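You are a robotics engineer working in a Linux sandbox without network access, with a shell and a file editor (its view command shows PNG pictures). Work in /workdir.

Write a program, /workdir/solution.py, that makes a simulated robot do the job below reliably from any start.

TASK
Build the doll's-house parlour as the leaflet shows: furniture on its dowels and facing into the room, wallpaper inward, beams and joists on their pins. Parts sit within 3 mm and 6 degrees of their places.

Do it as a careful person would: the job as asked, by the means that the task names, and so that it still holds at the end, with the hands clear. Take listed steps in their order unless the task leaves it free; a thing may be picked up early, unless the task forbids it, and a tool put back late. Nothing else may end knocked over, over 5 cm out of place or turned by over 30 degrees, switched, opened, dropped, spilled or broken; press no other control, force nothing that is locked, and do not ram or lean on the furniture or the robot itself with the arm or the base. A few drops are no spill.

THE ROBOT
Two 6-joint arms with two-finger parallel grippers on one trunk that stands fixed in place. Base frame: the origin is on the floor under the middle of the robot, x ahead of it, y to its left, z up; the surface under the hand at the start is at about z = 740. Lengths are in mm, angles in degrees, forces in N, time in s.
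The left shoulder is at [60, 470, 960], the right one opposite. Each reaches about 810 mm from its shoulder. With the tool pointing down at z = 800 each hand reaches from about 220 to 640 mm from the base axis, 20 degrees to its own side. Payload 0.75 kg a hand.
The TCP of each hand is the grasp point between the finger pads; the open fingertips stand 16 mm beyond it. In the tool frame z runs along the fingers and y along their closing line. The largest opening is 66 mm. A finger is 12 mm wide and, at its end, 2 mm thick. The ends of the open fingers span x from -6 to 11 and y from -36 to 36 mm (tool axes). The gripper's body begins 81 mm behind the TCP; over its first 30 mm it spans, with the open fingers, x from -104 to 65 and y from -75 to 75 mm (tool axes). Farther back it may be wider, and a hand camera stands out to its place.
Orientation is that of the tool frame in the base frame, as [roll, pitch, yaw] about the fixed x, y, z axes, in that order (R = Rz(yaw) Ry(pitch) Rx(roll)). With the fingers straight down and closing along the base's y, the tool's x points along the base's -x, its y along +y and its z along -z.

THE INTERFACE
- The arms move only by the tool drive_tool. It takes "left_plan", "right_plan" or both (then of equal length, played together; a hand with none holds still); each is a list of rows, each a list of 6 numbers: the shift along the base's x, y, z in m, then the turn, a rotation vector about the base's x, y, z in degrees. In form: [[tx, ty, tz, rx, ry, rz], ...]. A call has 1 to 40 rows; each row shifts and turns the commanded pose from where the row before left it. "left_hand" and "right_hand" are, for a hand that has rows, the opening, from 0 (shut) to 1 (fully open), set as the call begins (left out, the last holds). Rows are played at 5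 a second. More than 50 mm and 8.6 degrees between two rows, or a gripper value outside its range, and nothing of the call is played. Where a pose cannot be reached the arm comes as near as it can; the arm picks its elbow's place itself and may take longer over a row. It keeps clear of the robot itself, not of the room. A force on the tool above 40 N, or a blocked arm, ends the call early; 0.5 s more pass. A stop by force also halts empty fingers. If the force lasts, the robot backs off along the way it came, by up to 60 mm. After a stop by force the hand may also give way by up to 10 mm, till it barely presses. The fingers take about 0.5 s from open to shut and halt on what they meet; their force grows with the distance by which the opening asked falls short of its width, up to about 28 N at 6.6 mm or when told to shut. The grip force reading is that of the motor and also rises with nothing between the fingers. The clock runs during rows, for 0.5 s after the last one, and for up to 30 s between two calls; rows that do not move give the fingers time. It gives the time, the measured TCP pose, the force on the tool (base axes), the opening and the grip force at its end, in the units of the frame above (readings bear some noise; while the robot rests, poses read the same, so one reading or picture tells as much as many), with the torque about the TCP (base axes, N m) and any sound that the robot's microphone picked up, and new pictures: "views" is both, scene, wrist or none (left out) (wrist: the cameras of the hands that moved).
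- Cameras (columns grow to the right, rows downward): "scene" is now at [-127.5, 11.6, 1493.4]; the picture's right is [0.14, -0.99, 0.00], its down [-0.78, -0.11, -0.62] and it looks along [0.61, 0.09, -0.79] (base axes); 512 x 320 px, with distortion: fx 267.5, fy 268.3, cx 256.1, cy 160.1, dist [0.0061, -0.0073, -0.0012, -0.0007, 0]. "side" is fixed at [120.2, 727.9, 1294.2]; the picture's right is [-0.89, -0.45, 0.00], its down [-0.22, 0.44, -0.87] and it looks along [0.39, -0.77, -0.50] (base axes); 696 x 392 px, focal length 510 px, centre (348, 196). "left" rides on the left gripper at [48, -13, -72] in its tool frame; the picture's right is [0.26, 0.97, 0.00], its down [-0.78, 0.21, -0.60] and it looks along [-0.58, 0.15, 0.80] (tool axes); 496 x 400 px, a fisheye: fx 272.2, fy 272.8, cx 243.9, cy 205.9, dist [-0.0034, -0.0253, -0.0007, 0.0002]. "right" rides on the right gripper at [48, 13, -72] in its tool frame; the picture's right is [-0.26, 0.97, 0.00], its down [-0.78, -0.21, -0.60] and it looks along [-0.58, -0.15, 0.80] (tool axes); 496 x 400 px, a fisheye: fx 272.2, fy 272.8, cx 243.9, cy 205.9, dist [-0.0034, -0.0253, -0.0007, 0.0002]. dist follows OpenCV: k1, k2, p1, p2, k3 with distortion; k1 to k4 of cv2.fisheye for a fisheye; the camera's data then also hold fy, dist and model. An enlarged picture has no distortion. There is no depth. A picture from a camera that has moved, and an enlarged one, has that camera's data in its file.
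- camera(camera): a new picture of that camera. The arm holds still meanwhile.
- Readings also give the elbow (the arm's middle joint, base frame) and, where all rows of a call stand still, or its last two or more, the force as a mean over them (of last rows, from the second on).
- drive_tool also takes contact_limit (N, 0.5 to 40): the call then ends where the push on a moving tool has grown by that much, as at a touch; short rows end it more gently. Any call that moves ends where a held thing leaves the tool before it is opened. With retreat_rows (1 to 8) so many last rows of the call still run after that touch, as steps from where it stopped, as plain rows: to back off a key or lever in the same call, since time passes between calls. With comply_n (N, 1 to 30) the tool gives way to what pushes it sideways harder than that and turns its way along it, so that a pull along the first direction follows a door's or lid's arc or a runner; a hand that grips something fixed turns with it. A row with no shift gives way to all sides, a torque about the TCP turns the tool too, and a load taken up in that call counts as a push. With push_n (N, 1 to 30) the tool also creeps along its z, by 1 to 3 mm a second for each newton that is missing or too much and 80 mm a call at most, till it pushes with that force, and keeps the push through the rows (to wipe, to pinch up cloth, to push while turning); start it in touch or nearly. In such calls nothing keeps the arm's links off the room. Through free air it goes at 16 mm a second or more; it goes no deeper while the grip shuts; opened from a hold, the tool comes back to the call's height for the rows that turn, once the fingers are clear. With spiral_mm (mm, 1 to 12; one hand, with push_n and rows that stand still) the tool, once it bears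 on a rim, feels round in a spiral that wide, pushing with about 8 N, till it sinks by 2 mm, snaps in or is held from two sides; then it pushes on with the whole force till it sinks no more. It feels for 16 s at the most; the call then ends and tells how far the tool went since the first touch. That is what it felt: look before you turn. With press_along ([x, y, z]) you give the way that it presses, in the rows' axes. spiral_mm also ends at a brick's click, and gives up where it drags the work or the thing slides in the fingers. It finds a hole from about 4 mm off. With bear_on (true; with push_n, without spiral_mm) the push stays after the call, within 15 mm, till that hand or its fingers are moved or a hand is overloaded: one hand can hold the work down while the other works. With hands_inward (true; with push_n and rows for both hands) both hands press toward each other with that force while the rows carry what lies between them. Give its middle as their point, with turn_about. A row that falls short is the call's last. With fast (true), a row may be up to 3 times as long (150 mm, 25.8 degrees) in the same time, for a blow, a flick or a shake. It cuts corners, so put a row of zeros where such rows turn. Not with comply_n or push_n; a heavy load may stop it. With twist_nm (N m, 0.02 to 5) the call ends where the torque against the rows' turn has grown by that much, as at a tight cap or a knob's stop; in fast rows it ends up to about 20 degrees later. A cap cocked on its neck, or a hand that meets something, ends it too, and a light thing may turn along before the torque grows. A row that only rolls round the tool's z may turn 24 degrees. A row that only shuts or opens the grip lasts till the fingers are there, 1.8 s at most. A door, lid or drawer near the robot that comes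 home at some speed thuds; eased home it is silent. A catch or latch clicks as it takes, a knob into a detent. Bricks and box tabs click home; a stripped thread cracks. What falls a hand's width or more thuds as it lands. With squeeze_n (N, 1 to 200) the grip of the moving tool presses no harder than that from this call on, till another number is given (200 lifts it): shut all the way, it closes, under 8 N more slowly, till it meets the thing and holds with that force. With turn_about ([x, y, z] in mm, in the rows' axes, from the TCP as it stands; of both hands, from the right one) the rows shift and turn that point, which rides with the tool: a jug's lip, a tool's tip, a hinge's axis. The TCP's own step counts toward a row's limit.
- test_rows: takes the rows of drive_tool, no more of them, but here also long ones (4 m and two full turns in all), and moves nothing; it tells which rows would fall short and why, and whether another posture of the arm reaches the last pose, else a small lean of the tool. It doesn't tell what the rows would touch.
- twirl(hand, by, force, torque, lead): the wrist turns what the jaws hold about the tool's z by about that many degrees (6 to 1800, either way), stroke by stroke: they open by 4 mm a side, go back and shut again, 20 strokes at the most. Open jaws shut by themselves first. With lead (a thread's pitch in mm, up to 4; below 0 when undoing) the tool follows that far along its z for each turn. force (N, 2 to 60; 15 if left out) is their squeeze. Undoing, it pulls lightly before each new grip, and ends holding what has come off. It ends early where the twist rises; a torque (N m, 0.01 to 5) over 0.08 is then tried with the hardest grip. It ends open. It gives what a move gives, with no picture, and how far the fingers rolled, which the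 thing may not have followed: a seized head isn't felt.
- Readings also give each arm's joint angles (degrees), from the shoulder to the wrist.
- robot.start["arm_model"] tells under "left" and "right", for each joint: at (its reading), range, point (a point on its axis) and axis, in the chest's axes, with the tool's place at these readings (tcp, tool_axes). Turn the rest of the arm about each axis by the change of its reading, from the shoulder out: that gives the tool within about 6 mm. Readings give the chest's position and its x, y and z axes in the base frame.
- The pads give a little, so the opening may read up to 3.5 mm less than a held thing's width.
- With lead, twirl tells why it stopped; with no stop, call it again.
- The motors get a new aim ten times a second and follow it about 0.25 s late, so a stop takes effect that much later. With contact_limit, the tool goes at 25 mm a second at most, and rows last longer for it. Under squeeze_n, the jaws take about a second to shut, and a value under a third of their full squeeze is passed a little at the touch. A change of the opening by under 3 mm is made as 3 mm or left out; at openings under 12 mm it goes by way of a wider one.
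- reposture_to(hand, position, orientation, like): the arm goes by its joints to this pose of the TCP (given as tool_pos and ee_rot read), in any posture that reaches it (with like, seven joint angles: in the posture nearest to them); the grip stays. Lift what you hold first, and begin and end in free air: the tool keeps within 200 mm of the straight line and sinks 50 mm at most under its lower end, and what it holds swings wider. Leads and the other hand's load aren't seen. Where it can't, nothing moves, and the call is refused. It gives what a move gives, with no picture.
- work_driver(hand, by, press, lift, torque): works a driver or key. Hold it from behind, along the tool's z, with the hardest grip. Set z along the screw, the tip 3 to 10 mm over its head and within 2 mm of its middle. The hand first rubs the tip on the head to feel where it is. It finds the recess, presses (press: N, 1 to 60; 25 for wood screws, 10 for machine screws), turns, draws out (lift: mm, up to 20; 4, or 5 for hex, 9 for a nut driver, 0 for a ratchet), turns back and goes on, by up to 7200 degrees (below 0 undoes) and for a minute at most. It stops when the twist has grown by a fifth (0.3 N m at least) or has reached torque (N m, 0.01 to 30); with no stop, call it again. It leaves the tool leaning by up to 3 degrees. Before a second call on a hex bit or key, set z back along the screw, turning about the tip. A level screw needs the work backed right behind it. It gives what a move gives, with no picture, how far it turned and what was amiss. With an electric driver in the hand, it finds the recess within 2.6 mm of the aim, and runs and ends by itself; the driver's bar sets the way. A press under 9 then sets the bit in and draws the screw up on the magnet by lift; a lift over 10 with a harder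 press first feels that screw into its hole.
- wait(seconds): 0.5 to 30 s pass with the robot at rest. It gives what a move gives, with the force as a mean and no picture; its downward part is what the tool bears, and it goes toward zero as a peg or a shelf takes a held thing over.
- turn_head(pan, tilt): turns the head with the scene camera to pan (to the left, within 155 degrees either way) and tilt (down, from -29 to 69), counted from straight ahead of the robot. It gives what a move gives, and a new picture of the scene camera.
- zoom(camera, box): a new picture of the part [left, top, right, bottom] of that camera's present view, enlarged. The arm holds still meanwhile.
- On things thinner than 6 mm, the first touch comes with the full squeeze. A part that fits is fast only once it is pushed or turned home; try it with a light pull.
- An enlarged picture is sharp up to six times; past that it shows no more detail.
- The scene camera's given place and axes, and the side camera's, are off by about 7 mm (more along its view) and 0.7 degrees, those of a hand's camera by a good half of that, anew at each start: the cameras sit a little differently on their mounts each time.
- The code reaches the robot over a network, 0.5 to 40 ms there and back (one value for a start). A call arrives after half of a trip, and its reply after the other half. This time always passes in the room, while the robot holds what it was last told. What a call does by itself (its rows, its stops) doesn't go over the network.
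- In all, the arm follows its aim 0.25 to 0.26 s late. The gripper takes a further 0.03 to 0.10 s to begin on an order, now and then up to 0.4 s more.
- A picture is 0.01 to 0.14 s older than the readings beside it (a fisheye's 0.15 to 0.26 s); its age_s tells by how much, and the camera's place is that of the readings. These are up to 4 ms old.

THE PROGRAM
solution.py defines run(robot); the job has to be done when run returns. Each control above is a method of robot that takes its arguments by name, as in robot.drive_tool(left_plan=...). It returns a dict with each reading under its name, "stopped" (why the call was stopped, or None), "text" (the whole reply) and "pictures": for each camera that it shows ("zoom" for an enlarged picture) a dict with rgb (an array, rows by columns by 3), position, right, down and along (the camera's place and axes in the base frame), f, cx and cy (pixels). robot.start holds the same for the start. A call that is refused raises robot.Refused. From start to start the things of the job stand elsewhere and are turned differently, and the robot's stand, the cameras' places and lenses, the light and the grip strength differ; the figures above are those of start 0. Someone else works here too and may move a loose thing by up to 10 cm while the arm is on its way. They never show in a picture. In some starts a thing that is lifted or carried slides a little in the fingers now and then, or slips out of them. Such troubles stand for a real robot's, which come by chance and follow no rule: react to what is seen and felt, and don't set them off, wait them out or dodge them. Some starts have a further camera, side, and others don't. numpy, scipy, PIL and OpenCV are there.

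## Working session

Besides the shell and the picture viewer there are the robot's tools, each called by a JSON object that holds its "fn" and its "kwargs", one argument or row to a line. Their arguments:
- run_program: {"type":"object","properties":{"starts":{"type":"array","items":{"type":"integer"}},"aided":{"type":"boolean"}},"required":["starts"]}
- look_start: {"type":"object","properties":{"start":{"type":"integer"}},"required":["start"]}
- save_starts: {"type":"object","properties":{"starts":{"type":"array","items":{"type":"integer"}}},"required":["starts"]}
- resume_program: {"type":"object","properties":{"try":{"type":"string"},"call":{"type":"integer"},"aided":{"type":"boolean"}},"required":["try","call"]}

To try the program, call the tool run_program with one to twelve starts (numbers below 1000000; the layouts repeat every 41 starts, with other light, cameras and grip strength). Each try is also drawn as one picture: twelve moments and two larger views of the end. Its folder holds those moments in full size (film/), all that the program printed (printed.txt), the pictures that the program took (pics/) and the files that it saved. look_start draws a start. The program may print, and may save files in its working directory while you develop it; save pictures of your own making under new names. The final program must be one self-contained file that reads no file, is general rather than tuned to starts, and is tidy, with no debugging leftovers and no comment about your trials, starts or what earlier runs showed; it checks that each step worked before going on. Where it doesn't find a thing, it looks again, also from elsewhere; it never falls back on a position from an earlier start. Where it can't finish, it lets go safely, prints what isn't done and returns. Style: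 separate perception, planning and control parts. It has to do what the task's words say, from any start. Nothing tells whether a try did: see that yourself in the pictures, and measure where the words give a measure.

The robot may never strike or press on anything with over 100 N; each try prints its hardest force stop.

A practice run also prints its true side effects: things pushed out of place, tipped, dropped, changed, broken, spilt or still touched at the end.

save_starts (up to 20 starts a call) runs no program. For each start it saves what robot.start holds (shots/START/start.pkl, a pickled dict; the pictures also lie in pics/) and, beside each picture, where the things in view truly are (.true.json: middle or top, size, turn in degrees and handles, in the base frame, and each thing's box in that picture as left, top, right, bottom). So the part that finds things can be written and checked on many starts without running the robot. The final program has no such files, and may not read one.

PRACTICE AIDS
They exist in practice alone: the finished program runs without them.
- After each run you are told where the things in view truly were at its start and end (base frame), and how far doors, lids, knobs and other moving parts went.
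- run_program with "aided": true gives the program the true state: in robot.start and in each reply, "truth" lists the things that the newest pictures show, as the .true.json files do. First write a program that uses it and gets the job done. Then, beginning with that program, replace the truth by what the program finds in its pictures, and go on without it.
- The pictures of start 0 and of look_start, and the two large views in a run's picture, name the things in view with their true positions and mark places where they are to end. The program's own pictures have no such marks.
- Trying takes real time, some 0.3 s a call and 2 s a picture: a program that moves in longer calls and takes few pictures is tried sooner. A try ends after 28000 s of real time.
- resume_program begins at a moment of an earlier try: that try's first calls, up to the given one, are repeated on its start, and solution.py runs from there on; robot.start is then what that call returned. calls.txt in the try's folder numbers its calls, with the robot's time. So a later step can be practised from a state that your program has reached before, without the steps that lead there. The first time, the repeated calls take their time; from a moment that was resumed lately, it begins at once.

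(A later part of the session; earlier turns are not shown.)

```bash
cd /workdir; cat src/27_finder.py src/30_paths.py src/31_grasps.py
```

```text
STANDING = spread_of((2.5, 2.5, 0.7), (1, 2, 4))
WALLS = ("door wall", "window wall", "long wall")

# What each slot of the racks and rails may hold, in the order in which the head sees them.
SLOTS = ([[("post", upright(-145, y, 14, -90))] for y in (194, 246, 298, 350)]
         + [[(kind, upright(x, 272, 0, yaw)) for yaw in (-90, 90) for kind in WALLS] for x in (-45, 25, 95)]
         + [[(kind, upright(x, -275, 7.8, -90))] for kind, x in (("joist", -37), ("joist", 6), ("beam", 54), ("beam", 102))])

# The parts of the kit, those first that are least easily taken for others.
INVENTORY = {"long wall": 1, "door wall": 1, "window wall": 1, "table": 1, "fireplace": 1, "beam": 2,
             "post": 4, "clock": 1, "armchair": 1, "joist": 2, "dresser": 1}


def flipped(part):
    """The poses of a part turned about or over, in which it may look much the same."""
    return [part.pose @ motion(np.r_[0, 0, 0, 180 * axis], part.shape.middle) for axis in (X, Y, Z)]


class Finder:
    """Finds the parts, and notices when one has gone from where it was."""

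    SURE, LIKELY = 1.1, 0.45

    def __init__(self, world, eyes):
        self.world, self.eyes = world, eyes

    def missing(self):
        return [kind for kind, count in INVENTORY.items()
                for _ in range(count - sum(part.name == kind for part in self.world.parts))]

    def overview(self):
        return [self.eyes.from_head(brick((-240, 150), ys, (0, 60))) for ys in ((-650, -100), (-270, 270), (100, 650))]

    def _others(self, part=None):
        return FIXTURES + [p for p in self.world.parts if p is not part]

    def _fit_best(self, part, evidence, guesses, doubt):
        """Fit a part at some (bonus, pose) to some views, and leave it at the best. Returns its score."""
        before, fitted = part.pose, []
        for bonus, part.pose in guesses:
            if self.eyes.measure(part, [e.view for e in evidence], doubt):
                fitted.append((bonus + sum(e.test(part.shape, part.pose)[0] for e in evidence), part.pose))
        score, part.pose = max(fitted, key=lambda entry: entry[0], default=(-1.0, before))
        if part.holder:
            self.world.attach(part, part.holder)
        return score

    def locate(self, part, views, doubt, rivals=(), flips=False):
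        """Measure a part, and return its score.

        Those of some rival poses that look about as likely are tried too, and so is the part
        turned about or over, if flips are asked for and one of them looks much likelier.
        """
        evidence, shape = [Evidence(view, self._others(part)) for view in views], part.shape

        def rough(poses):
            return [(sum(e.test(shape, at, 3, 1.4)[0] for e in evidence), at) for at in poses]

        own = rough([part.pose])[0][0]
        guesses = [(0.1 + 0.04 * abs(own), part.pose)]
        guesses += [(0, at) for score, at in distinct(part.name, rough(rivals) + [(own, part.pose)], 4)
                    if score > own - 0.25 * abs(own) and difference(part.name, at, part.pose) > 5][:3]
        guesses += [(-0.2 - 0.1 * abs(own), at) for score, at in rough(flipped(part) if flips else []) if score > own + 0.15]
        return self._fit_best(part, evidence, guesses, doubt)

    def _adopt(self, evidence, kind, poses):
        """Take a part into the world at the best of some poses, if the picture backs it well enough."""
        part = Part(kind, np.eye(4), STANDING)
        score = self._fit_best(part, [evidence], [(-0.2 * (lean_of(at) > 25), at) for at in poses], STANDING)
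        if score < self.LIKELY:
            return None
        self.world.parts.append(part)
        return part

    def check_slots(self):
        racks, rails = (self.eyes.from_head(brick(*span)) for span in (((-165, 100), (175, 370), (0, 120)), ((-50, 120), (-390, -160), (0, 20))))
        for slot in SLOTS:
            evidence = Evidence(racks if slot[0][1][1, 3] > 0 else rails, self._others())
            tried = {kind: [] for kind, _ in slot if kind in self.missing()}
            for kind, at in slot:
                ways = itertools.product(range(-96, 97, 12), (-8, -4, 0, 4, 8)) if kind in ("beam", "joist") else [(0, 0)]
                if kind in tried:
                    tried[kind] += [evidence.test(SHAPES[kind], at @ upright(along, 0, 0, yaw), 8, 1.5) for along, yaw in ways]
            if tried:
                kind = max(tried, key=lambda k: max(score for score, _ in tried[k]))
                poses = [at for _, at in distinct(kind, tried[kind], 2)]
                if kind in ("beam", "joist"):
                    poses += [rest for at in poses for rest in settled(SHAPES[kind], at, FIXTURES, 12)]
                self._adopt(evidence, kind, poses)

    def search(self, kind, views):
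        """Look for one part in some views, and take it into the world if it is found."""
        shape, ground = SHAPES[kind], self._others()
        spots = [(*spot, evidence) for evidence in (Evidence(view, ground) for view in views) for spot in evidence.spots(shape, 4)]
        tried, best = [], (0, None, None)
        for strength, spot, evidence in sorted(spots, key=lambda s: -s[0]):
            if len(tried) < 5 and best[0] < self.SURE and strength > 0.12 and all(np.linalg.norm(spot - s) > 0.45 * shape.radius for s in tried):
                tried.append(spot)
                guesses = evidence.guesses(kind, spot, ground)
                if guesses and guesses[0][0] > best[0]:
                    best = guesses[0][0], guesses, evidence
        score, guesses, evidence = best
        if score < 0.6 * self.LIKELY:
            return None
        middle = apply(guesses[0][1], shape.middle)
        if not evidence.view.fisheye:
            evidence = Evidence(self.eyes.from_head(middle + np.array(brick(*[both(shape.radius)] * 3))), ground)
        if score < self.SURE:
            guesses = distinct(kind, guesses + evidence.guesses(kind, middle, ground), 7)
        return self._adopt(evidence, kind, [at for _, at in guesses])

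    def find_missing(self, views):
        found = [self.search(kind, views) for kind in self.missing()]
        return [part for part in found if part]

    def score(self, part, view, reach=2.5):
        """Above 0 as far as a view shows a part where it should be, below 0 as far as it shows it gone."""
        return Evidence(view, self._others(part)).test(part.shape, part.pose, reach, 1.2, 0.15)[0]

    def gone(self, parts, views):
        """Those of some parts that the views show gone."""
        return [part for part in parts if sum(self.score(part, view) for view in views
                                              if view.inside(view.project(part.middle))) < -0.05]


# ======================================================================================
# Planning: clearance and paths
# ======================================================================================

SURROUNDINGS = [(np.array([brick((0, 60), (-310, 345), (0, 330))], float), pose((155, 0, BENCH_TOP), turn(24 * Y))),
                (np.array([brick((40, 340), (425, 660), (BENCH_TOP, 50)), brick((140, 340), (-640, -460), (BENCH_TOP, 35)),
                           brick((-700, 600), (-760, -650), (-100, 900))], float), np.eye(4))]
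TRUNK = np.array([brick((-100, 180), both(600), (600, 842))]
                 + [brick((-100, 150), side * 470 + both(55), (600, 1015)) for side in (-1, 1)], float)


class Obstacles:
    """Boxes to keep clear of, from a list of (corners of pieces, pose)."""

    def __init__(self, groups):
        low = np.vstack([corners.min(1) for corners, _ in groups])
        high = np.vstack([corners.max(1) for corners, _ in groups])
        poses = np.array([T for corners, T in groups for _ in corners])
        self.half, self.axes = (high - low) / 2, poses[:, :3, :3]
        self.centre = np.einsum("kij,kj->ki", self.axes, (low + high) / 2) + poses[:, :3, 3]
        self.extent = np.einsum("kij,kj->ki", np.abs(self.axes), self.half)

    def clearance(self, pieces, poses, cap):
        """For each pose, the least gap (at most cap) between the pieces and the boxes."""
        if not len(poses):
            return np.zeros(0)
        corners = np.einsum("nij,mcj->nmci", poses[:, :3, :3], pieces, optimize=True) + poses[:, None, None, :3, 3]
        low, high = corners.min(2), corners.max(2)
        near = np.flatnonzero(((self.centre + self.extent > low.min((0, 1)) - cap)
                               & (self.centre - self.extent < high.max((0, 1)) + cap)).all(1))
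        apart = np.maximum(np.abs((low + high)[:, :, None] / 2 - self.centre[near])
                           - (high - low)[:, :, None] / 2 - self.extent[near], 0)
        n, m, k = np.nonzero((apart ** 2).sum(-1) < cap ** 2)
        least, k = np.full(len(poses), float(cap)), near[k]
        if len(n):
            c = ((corners[n, m] - self.centre[k, None]) @ self.axes[k]).astype(np.float32)
            edges = c[:, [2, 1, 4, 5, 6, 7]] - c[:, [0, 0, 0, 1, 2, 3]]
            faces = np.cross(edges[:, [0, 0, 0, 1, 1]], edges[:, [1, 2, 5, 2, 5]])
            own = np.eye(3, dtype=np.float32)
            axes = np.concatenate([faces, np.broadcast_to(own, (len(c), 3, 3)),
                                   np.cross(edges[:, :, None], own).reshape(-1, 18, 3)], 1)
            length = np.linalg.norm(axes, axis=2)
            shadow = c @ axes.transpose(0, 2, 1)
            gaps = np.maximum(shadow.min(1), -shadow.max(1)) - (np.abs(axes) @ self.half[k, :, None])[..., 0]
            np.minimum.at(least, n, np.where(length > 1e-3, gaps / (length + 1e-9), -np.inf).max(1))
        return least


class Space:
    """The room that one arm has, with what it carries. Its joint angles are the true ones."""

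    def __init__(self, side, kit, bend, obstacles, opening, load=None):
        self.side, self.kit, self.bend, self.obstacles = side, kit, bend, obstacles
        self.pieces = hand_pieces(side, opening)
        if load is not None:
            self.pieces = np.vstack([self.pieces, load])

    def joints(self, tools):
        return backward(self.side, self.kit @ tools)

    def tools(self, q):
        return inverse(self.kit) @ forward(self.side, q)

    def reaches(self, q, margin=0.0):
        return within_limits(q - self.bend, margin) & (q[..., 2] > JOINT_LOW[2] - 2 + margin)

    def clearance(self, q, cap=40):
        links = inverse(self.kit) @ link_poses(self.side, np.atleast_2d(q))
        return np.minimum(self.obstacles.clearance(self.pieces, links[:, 5], cap),
                          self.obstacles.clearance(FOREARM, links[:, 2], cap))

    def strides(self, q):
        """How far the hand's quickest corner goes between postures."""
        tools = forward(self.side, q)
        corners = np.einsum("nij,cj->nci", tools[:, :3, :3], self.pieces[:, [0, 3, 5, 6]].reshape(-1, 3))
        return np.linalg.norm(np.diff(corners + tools[:, None, :3, 3], axis=0), axis=2).max(1)

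    def line(self, a, b, step=10):
        """Postures from a to b, straight in the joints."""
        length = self.strides(np.linspace(a, b, 5)).sum()
        return np.linspace(a, b, int(length / step) + 2)

    def straight(self, a, b, step=5):
        """Postures that take the tool straight from pose a to pose b."""
        count = int(np.linalg.norm(gap(a, b) * (1, 1, 1, 2, 2, 2)) / step) + 2
        return self.joints(np.array([blend(a, b, share) for share in np.linspace(0, 1, count)]))

    def _ways_out(self, q):
        """Short ways from a posture into freer air: up, back along the fingers, or some of each."""
        tool, ways = self.tools(q), [q[None]]
        inward = unit((apply(inverse(self.kit), SHOULDER * (1, self.side, 1)) - tool[:3, 3]) * (1, 1, 0))
        for rise, back in ((50, 0), (110, 0), (170, 0), (40, 50), (110, 60), (0, 60)):
            for pull in (0, 15, 40, 80):
                way = self.straight(tool, shifted(tool, rise * Z - back * tool[:3, 2] + pull * inward), 12)
                if self.reaches(way[2:]).all() and np.abs(np.diff(way, axis=0)).max() < 15:
                    ways.append(way)
                    break
        return ways

    def _weigh(self, way, least):
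        """A way, its clearances, and a cost for its time and its narrows."""
        clear = self.clearance(way)
        cost = self.strides(way) @ (1 / pace_for(clear[1:]) + np.maximum(1 - clear[1:] / 14, 0) ** 2)
        return way, clear, cost if clear.min() >= least else np.inf

    def route(self, start, goal):
        """A clear way between two postures and its clearances, or None."""
        ends = self.clearance(np.array([start, goal]))
        best = self._weigh(self.line(start, goal), min(ends.min() - 1.2, 3))
        if best[2] < 1.3 * self.strides(best[0]).sum() / pace_for(40) + 6:
            return best[:2]
        outs, ins = ([w for w in (self._weigh(way, min(end - 1.2, 2)) for way in self._ways_out(q)) if w[2] < np.inf]
                     for q, end in zip((start, goal), ends))
        pairs = sorted(itertools.product(outs, ins), key=lambda p: p[0][2] + p[1][2] - 1.2 * (p[0][1][-1] + p[1][1][-1]))
        random = np.random.default_rng(1)
        for attempt in range(90 if pairs else 0):
            a, b = pairs[attempt % min(len(pairs), 10)]
            stops = [a[0][-1], b[0][-1]]
            if attempt >= 6:
                via = np.mean(stops, 0) + (0, -18, 0, 0, 0, 0) + random.normal(size=6) * (8, 10, 10, 20, 15, 30)
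                stops.insert(1, np.clip(via, JOINT_LOW + 8, JOINT_HIGH - 8))
            middle = self._weigh(np.vstack([self.line(p, q)[1:] for p, q in zip(stops, stops[1:])]),
                                 min(a[1][-1] - 1.2, b[1][-1] - 1.2, 6))
            if a[2] + middle[2] + b[2] < best[2]:
                best = (np.vstack([a[0], middle[0], b[0][-2::-1]]), np.r_[a[1], middle[1], b[1][-2::-1]], a[2] + middle[2] + b[2])
            if attempt >= 3 and best[2] < a[2] + b[2] + 25 + 2 * attempt:
                break
        return best[:2] if best[2] < np.inf else None


def pace_for(clearance):
    """Millimetres a row at which the soft arm still keeps to its path closely enough."""
    return np.clip(1.3 * np.asarray(clearance, float), 6, 52)


# ======================================================================================
# Planning: where the parts go, and how they can be held
# ======================================================================================

class Place:
    """Where a part of some kind belongs.

    Entry is how far above its seat it begins to engage, early how far above the seat it may
    be let go (being guided by then), and supports are the places of the parts that take it.
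    """

    def __init__(self, kind, at, entry, early=0, supports=()):
        self.kind, self.pose, self.entry, self.early, self.supports = kind, at, entry, early, supports
        self.part = None

    def takes(self, part):
        """Count a part as set here, if it lies closely enough."""
        turns = self.pose @ SYMMETRIES[self.kind]
        angle = min(np.linalg.norm(gap(at, part.pose)[3:]) for at in turns) if self.kind != "table" else lean_of(part.pose)
        if np.linalg.norm(part.middle - apply(self.pose, part.shape.middle)) < 2.6 and angle < 4.5:
            self.part, part.place = part, self
        return self.part is part


def leaflet_steps():
    """The places, grouped in the steps of the leaflet."""
    def on_dowels(kind, x, y, yaw):
        return Place(kind, upright(x, y, FLOOR_TOP, yaw), 6.5)

    def spanning(kind, a, b, z, yaw, entry, early):
        x, y = (a.pose[:2, 3] + b.pose[:2, 3]) / 2
        return Place(kind, upright(x, y, z, yaw), entry, early, (a, b))

    posts = back_left, back_right, front_left, front_right = [
        Place("post", upright(x, y, FLOOR_TOP, -90), 11) for x, y in SOCKETS]
    eaves = FLOOR_TOP + POST_HEIGHT
    beams = [spanning("beam", back_left, back_right, eaves, -90, 11, 5),
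             spanning("beam", front_left, front_right, eaves, -90, 11, 5)]
    return [[on_dowels("fireplace", 52, 0, -90), on_dowels("dresser", 52, 61, -90), on_dowels("clock", 53, -63, -90)],
            [on_dowels("table", -18, 32, -90), on_dowels("armchair", -14, -42, -125)],
            posts,
            [spanning("long wall", back_left, back_right, FLOOR_TOP, -90, POST_HEIGHT, 40)],
            [spanning("window wall", back_left, front_left, FLOOR_TOP, 0, POST_HEIGHT, 40),
             spanning("door wall", back_right, front_right, FLOOR_TOP, 180, POST_HEIGHT, 40)],
            beams,
            [Place("joist", upright(0, y, eaves + BEAM_HEIGHT, 0), 9.4, 3, beams) for y in (36, -36)]]


PAD = np.array([3.0, 0, 6.5])
PAD_POINTS = np.array([(x, 0, z) for x in np.linspace(-1, 8, 7) for z in np.linspace(-0.5, 13.5, 10)])


class Pinch:
    """A block of a part, in some frame, on whose two faces across one axis the pads can bear."""

    def __init__(self, axis, xs, ys, zs, frame=None, cost=0.0):
        self.axis, self.spans, self.cost = axis, np.sort([xs, ys, zs], axis=1), cost
        self.frame = np.eye(4) if frame is None else frame
        self.width, self.tiny = np.ptp(self.spans[axis]), np.ptp(self.spans, axis=1).max() < 10

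    def weakness(self, tools):
        """For tool poses in the part's frame: a cost for how little of the pads bears, infinite if it is too little."""
        tools, margin = inverse(self.frame) @ tools, 0.3 + 3 * np.eye(3)[self.axis]
        pads = PAD_POINTS @ tools[:, :3, :3].transpose(0, 2, 1) + tools[:, None, :3, 3]
        bears = ((pads > self.spans[:, 0] - margin) & (pads < self.spans[:, 1] + margin)).all(2)
        count = bears.sum(1) + 1e-9
        spread = np.linalg.norm(PAD_POINTS - (bears @ PAD_POINTS / count[:, None])[:, None], axis=2)
        strength = (spread * bears).sum(1) / count
        good = (count > 7.5) & (strength > 1.5) if self.tiny else (count > 13) & (strength > 2.3)
        return np.where(good & (np.abs(tools[:, self.axis, 1]) > 0.97),
                        self.cost + 0.8 * (5 - strength) + 1.5 * (1 - count / len(PAD_POINTS)), np.inf)


def by_faces(xs, ys, zs, axes=(0, 1)):
    return [Pinch(axis, xs, ys, zs) for axis in axes]


def by_corners(xs, ys, zs):
    """Pinches on two opposite upright edges of a block."""
    angle, half = np.degrees(np.arctan2(np.ptp(ys), np.ptp(xs))), np.hypot(np.ptp(xs), np.ptp(ys)) / 2
    return [Pinch(0, both(half), both(2.5), zs, upright(np.mean(xs), np.mean(ys), 0, yaw), 2.5) for yaw in both(angle)]


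def by_pin(x, radius, zs):
    return [Pinch(0, both(radius), both(radius), zs, upright(x, 0, 0, yaw), 3.0) for yaw in range(-45, 46, 15)]


def wall_pinches(half, clear):
    return [Pinch(1, both(half), both(2), (90, 107.6))] + [Pinch(1, (clear * s, half * s), both(2), (0, 107.6)) for s in (-1, 1)]


PINCHES = {
    "clock": [p for block in ((both(9.9), both(6.8), (64.4, 84.9)), (both(7.4), (-5.2, 6.2), (22, 64.4)))
              for p in by_faces(*block) + by_corners(*block)],
    "fireplace": by_faces(both(26), (-4.9, 8.9), (8.2, 48.2), [0]) + by_corners(both(26), (-4.9, 8.9), (8.2, 48.2))
                 + by_faces(both(28), both(8.95), (48.2, 51.8))
                 + [Pinch(1, (16 * s, 26 * s), (-4.9, 8.9), (8.2, 48.2)) for s in (-1, 1)]
                 + [p for xs in ((-26, -16), (16, 26)) for p in by_corners(xs, (-4.9, 8.9), (8.2, 38.2))],
    "dresser": [Pinch(0, both(23), (-1.8, 8.9), (36, 79)), Pinch(1, both(23), (-1.8, 8.9), (36, 76)),
                Pinch(1, both(23), (-4.85, 8.9), (76.2, 78.9))] + by_faces(both(23), both(8.9), (0, 36))
               + by_corners(both(23), (-1.8, 8.9), (36, 76)) + by_corners(both(23), both(8.9), (0, 36)),
    "armchair": [Pinch(0, both(16.8), both(15), (0, 27)), Pinch(0, both(16.8), (9.7, 15.3), (20, 43)),
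                 Pinch(1, both(16), (9.2, 15.8), (28, 43))],
    "table": [Pinch(0, both(21), both(3), (26, 33)), Pinch(0, both(13.65), both(3), (0, 7.9)),
              Pinch(2, (8, 20), both(8), (26, 33))],
    "post": [Pinch(0, both(8.75), both(8.75), (0, POST_HEIGHT))],
    "long wall": wall_pinches(94.3, 64), "door wall": wall_pinches(59.2, 29), "window wall": wall_pinches(59.2, 29),
    "beam": by_faces((0, 108.8), both(9), (0, BEAM_HEIGHT), (1, 2)) + by_pin(36, 2.35, (BEAM_HEIGHT, BEAM_HEIGHT + 8.8)),
    "joist": by_faces((0, 74), both(6.5), (0, 8.7), (1, 2))}


def weakness_of(kind, tools, width):
    """A cost for each of some grasps of one width, which allows for the part sliding down a little."""
    def least(poses):
        return np.min([pinch.weakness(turned @ poses) for pinch in PINCHES[kind] if abs(pinch.width - width) < 4.5
                       for turned in (SYMMETRIES[kind] if len(tools) == 1 else [np.eye(4)])], 0).clip(max=9)

    return 0.7 * least(tools) + 0.2 * least(pose(5 * Z) @ tools) + 0.1 * least(pose(10 * Z) @ tools)


class Grasps:
    """The ways to hold a kind of part: tool poses in its frame, their widths and a cost for weakness.

    Grasps of one family differ only by a symmetry of the part.
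    """

    def __init__(self, kind):
        self.kind, self.own = kind, Obstacles([(SHAPES[kind].blocks, np.eye(4))])
        poses, width, cost = (np.concatenate(c) for c in zip(*map(self._on_block, PINCHES[kind])))
        copies = len(SYMMETRIES[kind])
        self.poses = (SYMMETRIES[kind][:, None] @ poses).reshape(-1, 4, 4)
        self.width, self.cost, self.families = np.tile(width, copies), np.tile(cost, copies), len(poses)

    def _on_block(self, pinch):
        axis, width, tiny = pinch.axis, pinch.width, pinch.tiny
        closing, across = np.eye(3)[axis], np.eye(3)[axis - 1]
        offsets = np.arange(-7.5, 8, 1.25) if tiny else np.array([-7.5, -3.5, 0, 3.5, 7.5])
        steps = [[span.mean()] if k == axis else span.mean() + offsets if np.ptp(span) <= 13 else
                 np.linspace(*span + (3, -3), int(np.clip(np.ptp(span) / 7, 1, 8)) * 2 - 1) for k, span in enumerate(pinch.spans)]
        turns = [np.c_[np.cross(y, z), y, z] for y in (closing, -closing)
                 for z in [turn(angle * closing) @ across for angle in range(0, 360, 10)]]
        poses = pinch.frame @ np.array([pose(spot - R @ PAD, R) for spot in itertools.product(*steps) for R in turns])
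        poses = poses[np.isfinite(pinch.weakness(poses))]
        fingers = hand_pieces(1, width + (3.5 if tiny else 1))[:4]
        palm = np.vstack([hand_pieces(side, 0)[4:] for side in (-1, 1)])
        free = self.own.clearance(palm, poses, 10) > 8
        for nudge in ((1.5, 0, 1.5), (-1.5, 0, 0), (0, 0, -12)):
            free[free] = self.own.clearance(fingers, poses[free] @ pose(np.array(nudge) * (0.6 if tiny else 1)), 1) > 0.2
        return poses[free], np.full(free.sum(), width), weakness_of(self.kind, poses[free], width)


GRASPS = Book(Grasps)
```

```bash
cd /workdir; cat src/33_plans.py
```

```text
# ======================================================================================
# Planning: which hand holds a part how, and where the hands meet and look from
# ======================================================================================

PLAY, STAND_OFF, LIFT, HOVER = 14.0, 34.0, 28.0, 5.0
SKEWS = [angle * way for angle in (6, 11, 15, 19, 23) for way in (1, -1)]


def strain(side, q, bend, leeway=0.0):
    """A cost for postures near the arm's limits, infinite beyond them."""
    room = np.minimum(q - bend - JOINT_LOW, JOINT_HIGH - q + bend)
    room[..., 2] = np.minimum(q[..., 2] - JOINT_LOW[2], room[..., 2] - 8)
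    cost = (np.maximum(1 - room / (10, 9, 26, 20, 18, 20), 0) ** 2 * (4, 4, 5, 4, 4, 4)).sum(-1)
    return np.where((room + leeway > (2, 0.8, 1.5, 4, 3, 4)).all(-1), cost, np.inf)


def crowding(clearance, least=2.2, leeway=0.0):
    return np.where(clearance + leeway > least, 5 * np.maximum(1 - (clearance - least) / 8, 0) ** 2, np.inf)


def varied(poses, cost, count, apart=9.0):
    """Indices of cheap poses that differ from each other."""
    marks = np.c_[poses[:, :3, 3], 28 * poses[:, :3, 2], 10 * poses[:, :3, 0]]
    cost, chosen = cost.copy(), []
    while len(chosen) < count and np.isfinite(cost.min()):
        chosen.append(cost.argmin())
        distance = np.linalg.norm(marks - marks[chosen[-1]], axis=1)
        cost += np.where(distance < apart, np.inf, 0.5 * np.exp(-distance / 18))
    return np.array(chosen, int)


def skewing(angle):
    """The turn of the tool by which the pads meet a thin part askew."""
    return motion(np.r_[0, 0, 0, angle * X], PAD)


def leaning(angle):
    """The turn of a wall about its foot."""
    return pose(rotation=turn(angle * X))


def taking(tools):
    """The stations, as (tool poses, play of the fingers), of picking a part up."""
    return ([(tools @ pose(-back * Z), PLAY) for back in (0, 14, STAND_OFF)]
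            + [(pose(14 * Z) @ tools, 0), (pose(LIFT * Z) @ tools @ pose(-4 * Z), 0)])


def leaving(tools, early, top):
    """The stations of lowering a part from top to early above its seat, and letting it go."""
    return ([(pose((early + up) * Z) @ tools @ pose(-back * Z), 7) for up, back in ((0, 0), (1, 14), (3, 28))]
            + [(pose(rise * Z) @ tools, 0) for rise in ((early + top) / 2, top)])


class Hold:
    """One hand's grasp on a part: the tool's pose in the part's frame, and its skew as the fingers shut."""

    def __init__(self, hand, grasp, width, weakness, skew=0.0):
        self.hand, self.grasp, self.width, self.weakness, self.skew = hand, grasp, width, weakness, skew

    @property
    def opening(self):
        return min(self.width + PLAY, FULL_OPENING)


class Landing:
    """How a held part is set: its final pose and how early it is let go.

    A wall at the edge of reach enters its slots leaning, and is then held askew.
    """

    def __init__(self, cost, seat, entry, early, skew, lean):
        self.cost, self.seat, self.entry, self.early, self.skew, self.lean = cost, seat, entry, early, skew, lean

    def at(self, height):
        """The part's pose on its way in, some way short of its seat."""
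        mouth = self.seat[:3, 3] + (self.entry - 1.5) * Z
        return motion(np.r_[0, 0, 0, self.lean * self.seat[:3, 0]], mouth) @ shifted(self.seat, height * Z)


class Plan:
    """The holds that take a part to a place, and its poses where they change."""

    def __init__(self, cost, place, holds, meetings=()):
        self.cost, self.place, self.holds, self.meetings = cost, place, holds, meetings


class Planner:
    def __init__(self, world):
        self.world, self.failures = world, {hand: [] for hand in world.hands}

    def _wariness(self, hand, tools):
        """A cost for tool poses like those at which a hand has failed before."""
        return sum(5 * np.exp(-np.linalg.norm((tools - failed)[:, :3] * (0, 40, 60, 1), axis=(1, 2)) / 25)
                   for failed in self.failures[hand])

    def obstacles(self, ignore=(), arm=None):
        """The fixtures, the parts but for some, and maybe an arm."""
        things = FIXTURES + [p for p in self.world.parts if p not in ignore]
        groups = [(thing.shape.blocks, thing.pose) for thing in things] + SURROUNDINGS
        groups.append((TRUNK, inverse(self.world.reckoning.kit)))
        if arm:
            links = self.world.links(arm)
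            groups += [(hand_blocks(arm.side, arm.opening), links[5]), (FOREARM, links[2]), (UPPER_LINK, links[1])]
        return Obstacles(groups)

    def space(self, hand, obstacles=None, opening=None):
        """The room for a hand, by default as things stand now."""
        world, load = self.world, self.world.load(hand)
        bend, shift = world.reckoning.errors(hand.side, hand.q)
        carried = apply(load.grip, load.shape.blocks) if load and obstacles is None else None
        return Space(hand.side, shifted(world.reckoning.kit, -shift), bend,
                     obstacles or self.obstacles([load], world.other(hand)),
                     hand.opening if opening is None else opening, carried)

    def _rate(self, hand, obstacles, widths, stations):
        """The cost of each of some ways for a hand, given their stations."""
        space, cost, postures = self.space(hand, obstacles), np.zeros(len(widths)), []
        leeway = 1.3 if self.world.load(hand) and len(widths) < 25 else 0.0
        for tools, _ in stations:
            alive, q = np.isfinite(cost), np.zeros((len(widths), 6))
            q[alive] = space.joints(tools[alive])
            postures.append(q)
            cost[alive] = np.maximum(cost[alive], strain(hand.side, q[alive], space.bend, leeway))
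            cost[np.abs(q - postures[0]).max(1) > 70] = np.inf
        clear = np.full(len(widths), 10.0)
        for width, (q, (_, play)) in itertools.product(np.unique(widths), zip(postures, stations)):
            chosen = np.flatnonzero((widths == width) & np.isfinite(cost) & (clear > 2 - leeway))
            if len(chosen):
                space.pieces = hand_pieces(hand.side, min(width + play, FULL_OPENING))
                clear[chosen] = np.minimum(clear[chosen], space.clearance(q[chosen], 10))
        return cost + crowding(clear, leeway=leeway)

    @staticmethod
    def _cheapest(count, variants, rate):
        """For each of some grasps, the least cost among some (extra cost, variant), and that variant."""
        cost, best = np.full(count, np.inf), np.zeros((count,) + np.shape(variants[0][1]))
        for extra, variant in variants:
            chosen = np.flatnonzero(cost > extra + 1)
            rated = rate(chosen, variant) + extra
            better = chosen[rated < cost[chosen]]
            cost[chosen], best[better] = np.minimum(cost[chosen], rated), variant
        return cost, best

    def _askew(self, hand, obstacles, part, at, grasps, widths, skew, stations):
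        cost = self._rate(hand, obstacles, widths, stations(at @ grasps @ skewing(skew)))
        alive = np.flatnonzero(np.isfinite(cost) & (skew != 0))
        if len(alive):
            pieces = hand_pieces(hand.side, widths[0] + PLAY)
            cost[alive[GRASPS[part.name].own.clearance(pieces, grasps[alive] @ skewing(skew), 4) < 3]] = np.inf
        return cost

    def picking(self, hand, part, awkward):
        """The cost of each grasp for picking a part up where it is, and its skew."""
        grasps, obstacles = GRASPS[part.name], self.obstacles([part])
        variants = [(0, 0)] + [(2 + abs(skew) / 5, skew) for skew in SKEWS if awkward and part.name in WALLS]
        cost, skews = self._cheapest(len(grasps.poses), variants, lambda k, skew: self._askew(
            hand, obstacles, part, part.pose, grasps.poses[k], grasps.width[k], skew, taking))
        cost += self._wariness(hand, part.pose @ grasps.poses)
        return cost + 0.6 * grasps.cost + 0.012 * np.linalg.norm(grasps.poses[:, :3, 3] - part.shape.middle, axis=1), skews

    def setting(self, hand, part, place, grasps, widths, awkward):
        """For grasps on a part: the cost of setting it in its place, and its (early, skew, lean)."""
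        obstacles, top = self.obstacles([part]), place.entry + HOVER + 3
        earlies = [((early > 0) * (2 + 2 * early / max(place.early, 1)), early)
                   for early in np.unique(place.early * np.array([0, 0.35, 0.65, 1]))]
        cost, how = self._cheapest(len(grasps), [(extra, (early, 0, 0)) for extra, early in earlies], lambda k, way: self._rate(
            hand, obstacles, widths[k], leaving(place.pose @ grasps[k], way[0], top)))
        if awkward and part.name in WALLS and not np.isfinite(cost).any():
            cost, how = self._cheapest(
                len(grasps), [(extra + abs(skew) / 5, (early, skew, 0)) for extra, early in earlies for skew in SKEWS],
                lambda k, way: self._askew(hand, obstacles, part, place.pose, grasps[k], widths[k], way[1],
                                           lambda tools: leaving(tools, way[0], place.entry - 8)))
            entering, how[:, 2] = self._cheapest(len(grasps), [(abs(lean) / 4, lean) for lean in SKEWS], lambda k, lean: self._rate(
                hand, obstacles, widths[k], [(pose(rise * Z) @ place.pose @ leaning(lean) @ grasps[k], 0) for rise in (top + 5, place.entry - 4)]))
            cost += 3 + entering / 2
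        pads = (grasps @ np.r_[PAD, 1])[:, :3]
        lever = np.linalg.norm(np.cross(pads * (1, 1, 0), Z) * grasps[:, :3, 1], axis=1)
        return cost + 0.035 * lever + 0.008 * np.linalg.norm(pads - part.shape.middle, axis=1), how

    def _finishing(self, hand, part, place, awkward):
        """The cost of each listed grasp for the last stage, with the part turned whichever way suits."""
        grasps = GRASPS[part.name]
        cost = self.setting(hand, part, place, grasps.poses, grasps.width, awkward)[0].reshape(-1, grasps.families)
        return np.tile(cost.min(0), len(cost)) + grasps.cost

    def landing(self, part, place):
        """How the hand that holds a part can set it in a place; or None."""
        turns = SYMMETRIES[part.name]
        cost, how = self.setting(part.holder, part, place, turns @ inverse(part.grip), np.full(len(turns), part.hold.width), True)
        best = cost.argmin()
        return Landing(cost[best], place.pose @ turns[best], place.entry, *how[best]) if np.isfinite(cost[best]) else None

    def _fitting(self, giver, taker, grasps, widths):
        """The cost, for lack of room between the hands, of each grasp by which the taker may take over."""
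        blocks = hand_blocks(giver.hand.side, giver.opening - 4)
        obstacles = Obstacles([(blocks, giver.grasp), (blocks, giver.grasp @ pose(-25 * Z))])
        clear = np.full(len(grasps), 14.0)
        for width, back in itertools.product(np.unique(widths), (0, 20)):
            chosen = np.flatnonzero((widths == width) & (clear > 4))
            if len(chosen):
                pieces = hand_pieces(taker.side, min(width + PLAY, FULL_OPENING))
                clear[chosen] = np.minimum(clear[chosen], obstacles.clearance(pieces, grasps[chosen] @ pose(-back * Z), 14))
        return crowding(clear, 5) + 1.5 * np.maximum(grasps[:, :3, 2] @ giver.grasp[:3, 2] - 0.1, 0)

    def _chains(self, part, place, picks, ends):
        """Sequences of holds that take a part to its place, cheapest first, as (cost, holds)."""
        grasps, hands = GRASPS[part.name], self.world.hands

        def holds(hand, cost, count, skews=np.zeros(len(grasps.poses))):
            return [(cost[k], Hold(hand, grasps.poses[k], grasps.width[k], grasps.cost[k], skews[k]))
                    for k in varied(grasps.poses, cost, count)]

        if part.holder:
            firsts, landing = [(part.hold.weakness / 2, part.hold)], self.landing(part, place)
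            found = [(landing.cost + part.hold.weakness - 1.5, [part.hold])] if landing else []
        else:
            found = [(cost, [hold]) for hand in hands for cost, hold in holds(hand, picks[hand][0] + ends[hand], 3, picks[hand][1])]
            firsts = [entry for hand in hands for entry in holds(hand, picks[hand][0] + 0.4 * grasps.cost, 14, picks[hand][1])]
        lasts = {hand: varied(grasps.poses, ends[hand], 400 if part.holder else 90, 4 if part.holder else 7) for hand in hands}

        def extend(cost, chain, chosen, rest, count):
            taker = self.world.other(chain[-1].hand)
            total = np.full(len(grasps.poses), np.inf)
            total[chosen] = cost + 3.5 + rest[chosen] + self._fitting(chain[-1], taker, grasps.poses[chosen], grasps.width[chosen])
            return [(c, chain + [hold]) for c, hold in holds(taker, total, count)]

        def close(cost, chain):
            taker = self.world.other(chain[-1].hand)
            return extend(cost, chain, lasts[taker], ends[taker], 3)

        found += [entry for cost, hold in firsts for entry in close(cost, [hold])]
        if min([cost for cost, _ in found], default=np.inf) > 11:
            between = varied(grasps.poses, grasps.cost, 250)
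            for cost, hold in sorted(firsts, key=lambda entry: entry[0])[:8]:
                if len(lasts[hold.hand]):
                    found += [entry for link in extend(cost, [hold], between, grasps.cost, 30 if part.holder else 8)
                              for entry in close(*link)]
        return sorted(found, key=lambda entry: entry[0])

    def meeting(self, part, giver, taker):
        """A pose of the part, low over the mat, at which one hold can pass to the other; or None."""
        turns = Rotation.random(1500, random_state=0).as_matrix()
        spots = np.array(list(itertools.product((-150, -90), (-90, 0, 90), (110, 170, 240))))
        poses = np.tile(np.eye(4), (len(turns) * len(spots), 1, 1))
        poses[:, :3, :3] = np.repeat(turns, len(spots), 0)
        middle = (giver.grasp[:3, 3] + taker.grasp[:3, 3]) / 2
        poses[:, :3, 3] = np.tile(spots, (len(turns), 1)) - poses[:, :3, :3] @ middle
        obstacles = self.obstacles([part])
        cost, postures = np.tile(spots[:, 2] / 70, len(turns)) + 0.7 * (1 - poses[:, 2, 2]), []
        for hold, back in itertools.product((giver, taker), (0, STAND_OFF + 15)):
            space = self.space(hold.hand, obstacles, hold.opening)
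            q = space.joints(poses @ hold.grasp @ pose(-back * Z))
            cost += strain(hold.hand.side, q, space.bend) + ((q[:, 3] / 150) ** 2 + (q[:, 5] / 190) ** 2 + ((q[:, 4] - 60) / 70) ** 2) / 2
            cost += self._wariness(hold.hand, poses @ hold.grasp)
            postures.append((space, q))
        best = np.argsort(cost)[:400]
        best = best[np.isfinite(cost[best])]
        if not len(best):
            return None
        clear = obstacles.clearance(part.shape.blocks, poses[best], 30)
        for space, q in postures:
            clear = np.minimum(clear, space.clearance(q[best], 30))
        cost = cost[best] + crowding(clear / 3, 6)
        return poses[best[cost.argmin()]] if np.isfinite(cost.min()) else None

    def _parkings(self, part):
        """Free poses on the mat, within reach of both hands, in which a part can rest."""
        shape, turns = part.shape, RESTING_TURNS[part.name]
        turns = turns[(turns[:, 2, 2] > 0.9) | (np.arange(len(turns)) % 3 == 0)]
        obstacles = Obstacles([(thing.shape.blocks, thing.pose) for thing in FIXTURES[1:] + self.world.parts if thing is not part])
        poses = []
        for R, side in itertools.product(turns, (-1, 1)):
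            spots = np.array([(x, side * y, 0) for y in range(0, 330, 40) for x in (-140, -160, -120)])
            at = np.array([pose(spot - (R @ shape.middle) * (1, 1, 0) - (shape.points @ R[2]).min() * Z, R) for spot in spots])
            free = (obstacles.clearance(shape.blocks, at, 20) > 18) & ((at[:, 0, :3] @ shape.points.T).min(1) + at[:, 0, 3] > MAT_X[0] + 6)
            poses += list(at[free][[0, 3, 6][:(free.sum() + 2) // 3]][1 if side > 0 else 0:][:2])
        return np.array(poses).reshape(-1, 4, 4)

    def free_spot(self, part):
        """The nearest clear pose on the mat for a held part, turned only about the upright; or None."""
        space, turns = self.space(part.holder), [turn(yaw * Z) @ part.pose[:3, :3] for yaw in range(0, 360, 30)]
        poses = np.array([pose((x, y, 0) - (R @ part.shape.middle) * (1, 1, 0) - (part.shape.points @ R[2]).min() * Z, R)
                          for R in turns for x in (-135, -100, -40, 20) for y in range(-360, 361, 40)])
        q = space.joints(pose(15 * Z) @ poses @ inverse(part.grip))
        cost = strain(space.side, q, space.bend) + np.linalg.norm(q - part.holder.q, axis=1) / 50 + crowding(space.clearance(q), 10)
        return poses[cost.argmin()] if np.isfinite(cost.min()) else None

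    def _by_parking(self, part, picks, ends):
        """A plan that sets a part down where it can be taken again by a better grasp; or None."""
        grasps, obstacles, poses = GRASPS[part.name], self.obstacles([part]), self._parkings(part)

        def legs(hand, tools, widths, cost, stations):
            rated = self._rate(hand, obstacles, np.tile(widths, len(poses)), stations((poses[:, None] @ tools).reshape(-1, 4, 4)))
            return rated.reshape(len(poses), -1) + cost

        onward, options = 30 + 6.0 * (poses[:, 2, 2] < 0.9) + np.abs(poses[:, 1, 3]) / 30, []
        for hand in self.world.hands:
            k = varied(grasps.poses, ends[hand], 50, 7)
            if len(k) and len(poses):
                onward = np.minimum(onward, legs(hand, grasps.poses[k], grasps.width[k], ends[hand][k] + 0.6 * grasps.cost[k], taking).min(1))
        for hand in [part.holder] if part.holder else self.world.hands:
            if part.holder:
                k, tools, widths, cost = [0], part.hold.grasp[None], np.array([part.hold.width]), 0
            else:
                k = varied(grasps.poses, picks[hand][0] + 0.6 * grasps.cost, 40, 7)
                tools, widths, cost = grasps.poses[k], grasps.width[k], (picks[hand][0] + 0.6 * grasps.cost)[k]
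            if len(tools) and len(poses):
                total = legs(hand, tools, widths, cost, lambda at: leaving(at, 0, HOVER + 3)) + onward[:, None] + 5 + 4 * (poses[:, 2, 2, None] < 0.9)
                spot, best = np.unravel_index(total.argmin(), total.shape)
                options.append(Plan(total.min(), Place(part.name, poses[spot], 0), [Hold(hand, tools[best], widths[best], grasps.cost[k[best]])]))
        return min((plan for plan in options if np.isfinite(plan.cost)), key=lambda plan: plan.cost, default=None)

    def plan(self, part, place):
        """The cheapest workable plan that brings a part to its place, or nearer to that; or None."""
        best, any_end = None, False
        if part.holder:
            part.hold.grasp = inverse(part.grip)
            part.hold.weakness = weakness_of(part.name, part.hold.grasp[None], part.hold.width)[0]
        for awkward in (False, True) if part.name in WALLS else (False,):
            picks = {hand: self.picking(hand, part, awkward) for hand in self.world.hands if not part.holder}
            ends = {hand: self._finishing(hand, part, place, awkward and not any_end) for hand in self.world.hands}
            any_end = any(np.isfinite(cost).any() for cost in ends.values())
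            for cost, holds in self._chains(part, place, picks, ends)[:12]:
                meetings = [self.meeting(part, a, b) for a, b in zip(holds, holds[1:])]
                if all(at is not None for at in meetings):
                    best = Plan(cost, place, holds, meetings)
                    break
            if best and best.cost < 14:
                return best
        parked = None if part.name in WALLS or not any_end else self._by_parking(part, picks, ends)
        return min(filter(None, (best, parked)), key=lambda plan: plan.cost, default=None)

    def vantages(self, hand, focus, keep_clear):
        """Some (cost, tool pose) from which a hand's camera looks at a point, clear of the other hand's poses."""
        camera, gaze = np.array([48, -13 * hand.side, -72]), turn((-7 * hand.side, -15, 0))
        poses = []
        for heading, dip, roll in itertools.product(range(0, 360, 20), (18, 32, 46, 62), (0, -50, 50, -100, 100)):
            R = turn(heading * Z) @ turn((dip - 90) * Y) @ np.diag([-1.0, 1, -1]) @ turn(roll * Z)
            poses += [pose(focus - distance * R[:, 2] - R @ gaze.T @ camera, R @ gaze.T) for distance in (155, 200, 260)]
        poses, other = np.array(poses), self.world.other(hand)
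        space = self.space(hand)
        q = space.joints(poses)
        cost = strain(hand.side, q, space.bend) + np.linalg.norm(q - hand.q, axis=1) / 150
        cost[q[:, 2] < 25] = np.inf
        chosen = np.flatnonzero(np.isfinite(cost))
        if len(chosen):
            blocks = hand_blocks(other.side, other.opening + PLAY)
            ahead = Obstacles([(blocks, tool) for tool in keep_clear]).clearance(space.pieces, poses[chosen], 40)
            cost[chosen] += crowding(np.minimum(space.clearance(q[chosen]), ahead - 8) / 3, 6)
        return [(cost[k], poses[k]) for k in varied(poses, cost, 22, 40)]
```

```bash
cd /workdir; cat src/40_hand.py src/42_moves.py
```

```text
# ======================================================================================
# Control: one arm
# ======================================================================================

class Trouble(Exception):
    """A step did not go as planned."""


class Hand:
    """Drives one arm, making up for its joints' sag and friction."""

    def __init__(self, link, name):
        self.link, self.name, self.side = link, name, SIDES[name]
        self.command = None
        self.slack = np.zeros((6, 2))
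        self.slack_doubt = np.tile(np.diag([0.15, 0.07]) ** 2, (6, 1, 1))
        self.read(link.robot.start)

    def read(self, reply):
        """Take the joint angles, refined by the finer reading of the tool's pose."""
        q = np.delete(np.array(reply[self.name + "_joint angles"], float), 2)
        self.read_tool = pose(reply[self.name + "_tool_pos"], Rotation.from_euler(
            "xyz", reply[self.name + "_ee_rot"], degrees=True).as_matrix())
        weight = np.array([12, 12, 12, 20, 20, 20])
        J = joint_motions(self.side, q, self.read_tool[:3, 3]) * weight[:, None]
        miss = gap(forward(self.side, q), self.read_tool) * weight
        self.q = q + np.linalg.solve(J.T @ J + 20 ** 2 * np.eye(6), J.T @ miss)
        self.opening = float(reply[self.name + "_opening"])
        self.force = np.array(reply[self.name + "_contact_force"], float)

    def _lead(self, q, heading):
        """How far the command has to lie beyond each joint to keep it moving that way (0: to rest)."""
        levers = gravity_levers(self.side, q)
        sag = levers @ (1.0, 0.55, 0.2) + levers[:, 2] * (0, 0, 0, 0.3, 0.1, 0)
        friction = np.array([0.34, 0.05 + 0.57 * abs(sag[1]), 0.33, 0.13, 0.13, 0.28])
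        return -sag + heading * (friction + self.slack[:, 1])

    def _learn(self, miss, heading, travel):
        """Update the estimates of the command and of the friction by how far a move fell short."""
        self.slack_doubt[:, 0, 0] += (0.002 * min(travel, 60)) ** 2 + 0.02 ** 2
        self.slack_doubt[:, 1, 1] += (0.0006 * min(travel, 60)) ** 2
        h = np.c_[np.ones(6), heading] * np.abs(heading)[:, None]
        ph = np.einsum("jab,jb->ja", self.slack_doubt, h)
        gain = ph / ((ph * h).sum(1) + 0.08 ** 2)[:, None]
        self.slack_doubt -= gain[:, :, None] * ph[:, None]
        self.slack[:, 1] = np.clip(self.slack[:, 1] + gain[:, 1] * miss, -0.12, 0.3)
        self.command = forward(self.side, backward(self.side, self.command) - gain[:, 0] * miss)

    def _lose_track(self):
        self.command = forward(self.side, self.q + self._lead(self.q, 0))
        self.slack_doubt[:, 0, 0] += 0.5 ** 2

    def _rows_to(self, goal):
        """Rows that take the command to a pose, in the steps of 0.1 mm and 0.01 degrees that the robot takes."""
        step, rows = gap(self.command, goal), []
        for left in range(int(max(np.linalg.norm(step[:3]) / 49, np.linalg.norm(step[3:]) / 8.5)) + 1, 0, -1):
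            step = gap(self.command, goal) / left
            shift, angle = step[:3].round(1), step[3:].round(2)
            self.command = pose(self.command[:3, 3] + shift, turn(angle) @ self.command[:3, :3])
            rows.append([*(shift / 1000).round(4).tolist(), *angle.tolist()])
        return rows

    def swing_to(self, q):
        """Go by the joints, through free air, to a known command."""
        goal = forward(self.side, q + self._lead(q, 0))
        self.link.call("reposture_to", hand=self.name, position=goal[:3, 3].tolist(), like=np.insert(q, 2, 0).tolist(),
                       orientation=Rotation.from_matrix(goal[:3, :3]).as_euler("xyz", degrees=True).tolist())
        self.command = goal

    def follow(self, postures, free=True, settle=2, opening=None, look=False, **options):
        """Play postures (as readings), one a row. Free says that nothing is expected to touch."""
        if self.command is None:
            self._lose_track()
        postures = np.reshape(postures, (-1, 6))
        commands, heading, anchor, start = [], np.zeros(6), self.q.copy(), self.q.copy()
        for index, q in enumerate(postures):
            ahead = postures[min(index + 2, len(postures) - 1)] - anchor
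            heading = np.where(np.abs(ahead) > (0.02, 0.04, 0.04, 0.05, 0.05, 0.1), np.sign(ahead), heading)
            heading = np.where(np.abs(q - anchor) > 0.1, np.sign(q - anchor), heading)
            anchor = np.where(heading * (q - anchor) > 0, q, anchor)
            commands.append(q + self._lead(q, heading))
        if commands:
            commands += [commands[-1]] * settle + [postures[-1] + self._lead(postures[-1], 0)]
        rows = [row for c in commands for row in self._rows_to(forward(self.side, c))] or [[0.0] * 6] * settle
        if opening is not None:
            options[self.name + "_hand"] = float(np.clip(opening / FULL_OPENING, 0, 1))
        for chunk in np.array_split(np.arange(len(rows)), (len(rows) + 39) // 40):
            views = "wrist" if look and chunk[-1] == len(rows) - 1 else "none"
            reply = self.link.call("drive_tool", views=views, **{self.name + "_plan": [rows[k] for k in chunk]}, **options)
            if reply["stopped"]:
                self._lose_track()
                raise Trouble(f"the {self.name} arm stopped: {reply['stopped']}")
            if "out of reach" in reply["text"]:
                free, miss = False, gap(self.read_tool, forward(self.side, postures[-1] if commands else self.q))
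                self._lose_track()
                if np.linalg.norm(miss) > 8:
                    raise Trouble(f"the {self.name} arm fell short")
        if free and commands:
            self._learn((postures[-1] - self.q) * (np.abs(self.q - start) > 0.04), heading, np.linalg.norm(self.q - start))
        return reply


class Link:
    """The robot, and the latest of its readings."""

    def __init__(self, robot):
        self.robot, self.listeners = robot, []

    def call(self, control, **arguments):
        try:
            reply = getattr(self.robot, control)(**arguments)
        except self.robot.Refused as refusal:
            raise Trouble(f"{control} was refused: {refusal}") from None
        if "left_tool_pos" in reply:
            for listener in self.listeners:
                listener(reply)
        return reply


# ======================================================================================
# Control: moves in the kit frame
# ======================================================================================

def rest_pose(side):
    """Where a hand waits, in the base frame: out to its side, pointing down."""
    return pose((330, 480 * side, 1040), np.diag([-1.0, 1, -1]))


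class Mover:
    def __init__(self, world, planner, eyes):
        self.world, self.planner, self.eyes = world, planner, eyes

    def _readings(self, hand, tools):
        return [self.world.reckoning.readings(hand.side, tool) for tool in tools]

    def _route(self, hand, tool, opening=None):
        """Tool poses, one a row, that lead round all obstacles, and their clearances; or None."""
        space = self.planner.space(hand, opening=max(hand.opening, opening or 0))
        goal = space.joints(tool)
        if not space.reaches(goal, -1) or space.clearance(goal)[0] < 0.5:
            return None
        found = space.route(space.joints(self.world.tool(hand)), goal)
        if found is None:
            return None
        way, clear = found
        rows = np.r_[0, np.cumsum(np.maximum(space.strides(way) / pace_for(clear[1:]), np.abs(np.diff(way, axis=0)).max(1) / 9))]
        marks = np.linspace(0, rows[-1], int(rows[-1]) + 2)[1:]
        return space.tools(np.array([np.interp(marks, rows, joint) for joint in way.T]).T), np.interp(marks, rows, clear)

    def travel(self, hand, tool, opening=None, look=False, check=None):
        """Take a hand to a pose. The other hand makes way if it has to.

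        Before narrows, and before the end if there is a check to make of the view, it stops to look.
        """
        route, other = self._route(hand, tool, opening), self.world.other(hand)
        if route is None and not self.world.load(other) and not self.resting(other):
            self.rest(other)
            route = self._route(hand, tool, opening)
        if route is None:
            raise Trouble(f"no clear way for the {hand.name} hand")
        way, clear = route
        roomy = np.flatnonzero((clear > 17) & (np.linalg.norm(way[:, :3, 3] - tool[:3, 3], axis=1) > (45 if check else 0)))
        if len(roomy) > 3 and (check or clear[roomy[-1]:].min() < 12) and hand in self.eyes.mounts:
            view = self.eyes.from_hand(hand, hand.follow(self._readings(hand, way[:roomy[-1] + 1]), opening=opening, look=True))
            way = way[roomy[-1] + 1:]
            if check:
                check(view)
        return hand.follow(self._readings(hand, way), opening=opening, look=look)

    def resting(self, hand):
        return np.linalg.norm(gap(hand.read_tool, rest_pose(hand.side))) < 30

    def rest(self, hand):
        if not self.resting(hand):
            route = self._route(hand, inverse(self.world.reckoning.kit) @ rest_pose(hand.side))
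            if route is None:
                raise Trouble(f"no clear way back for the {hand.name} hand")
            hand.follow(self._readings(hand, route[0]))

    def glide(self, hand, *tools, step=5, **options):
        """Go straight from pose to pose, by step mm a row."""
        way = [self.world.tool(hand)]
        for tool in tools:
            start, count = way[-1], int(np.linalg.norm(gap(way[-1], tool) * (1, 1, 1, 2, 2, 2)) / step) + 1
            way += [blend(start, tool, (k + 1) / count) for k in range(count)]
        return hand.follow(self._readings(hand, way[1:]), **options)

    def carry(self, part, *poses, **options):
        """Glide so that a held part goes through some poses."""
        return self.glide(part.holder, *[at @ inverse(part.grip) for at in poses], **options)

    def circle(self, part, at, radii):
        """Lead a held part twice round a pose, in a level spiral between two radii."""
        offsets = [radius * turn(45 * k * Z)[0] for k, radius in enumerate(np.linspace(*radii, 16))] + [0 * Z]
        tool = at @ inverse(part.grip)
        part.holder.follow(self._readings(part.holder, [shifted(tool, offset) for offset in offsets]), free=False)

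    @staticmethod
    def open_to(hand, opening, look=False, **options):
        return hand.follow([], opening=opening, settle=4, look=look, **options)

    @staticmethod
    def relax(hand):
        """Take the spring out of an arm that bears on something."""
        hand.follow([hand.q], free=False, settle=0)
```

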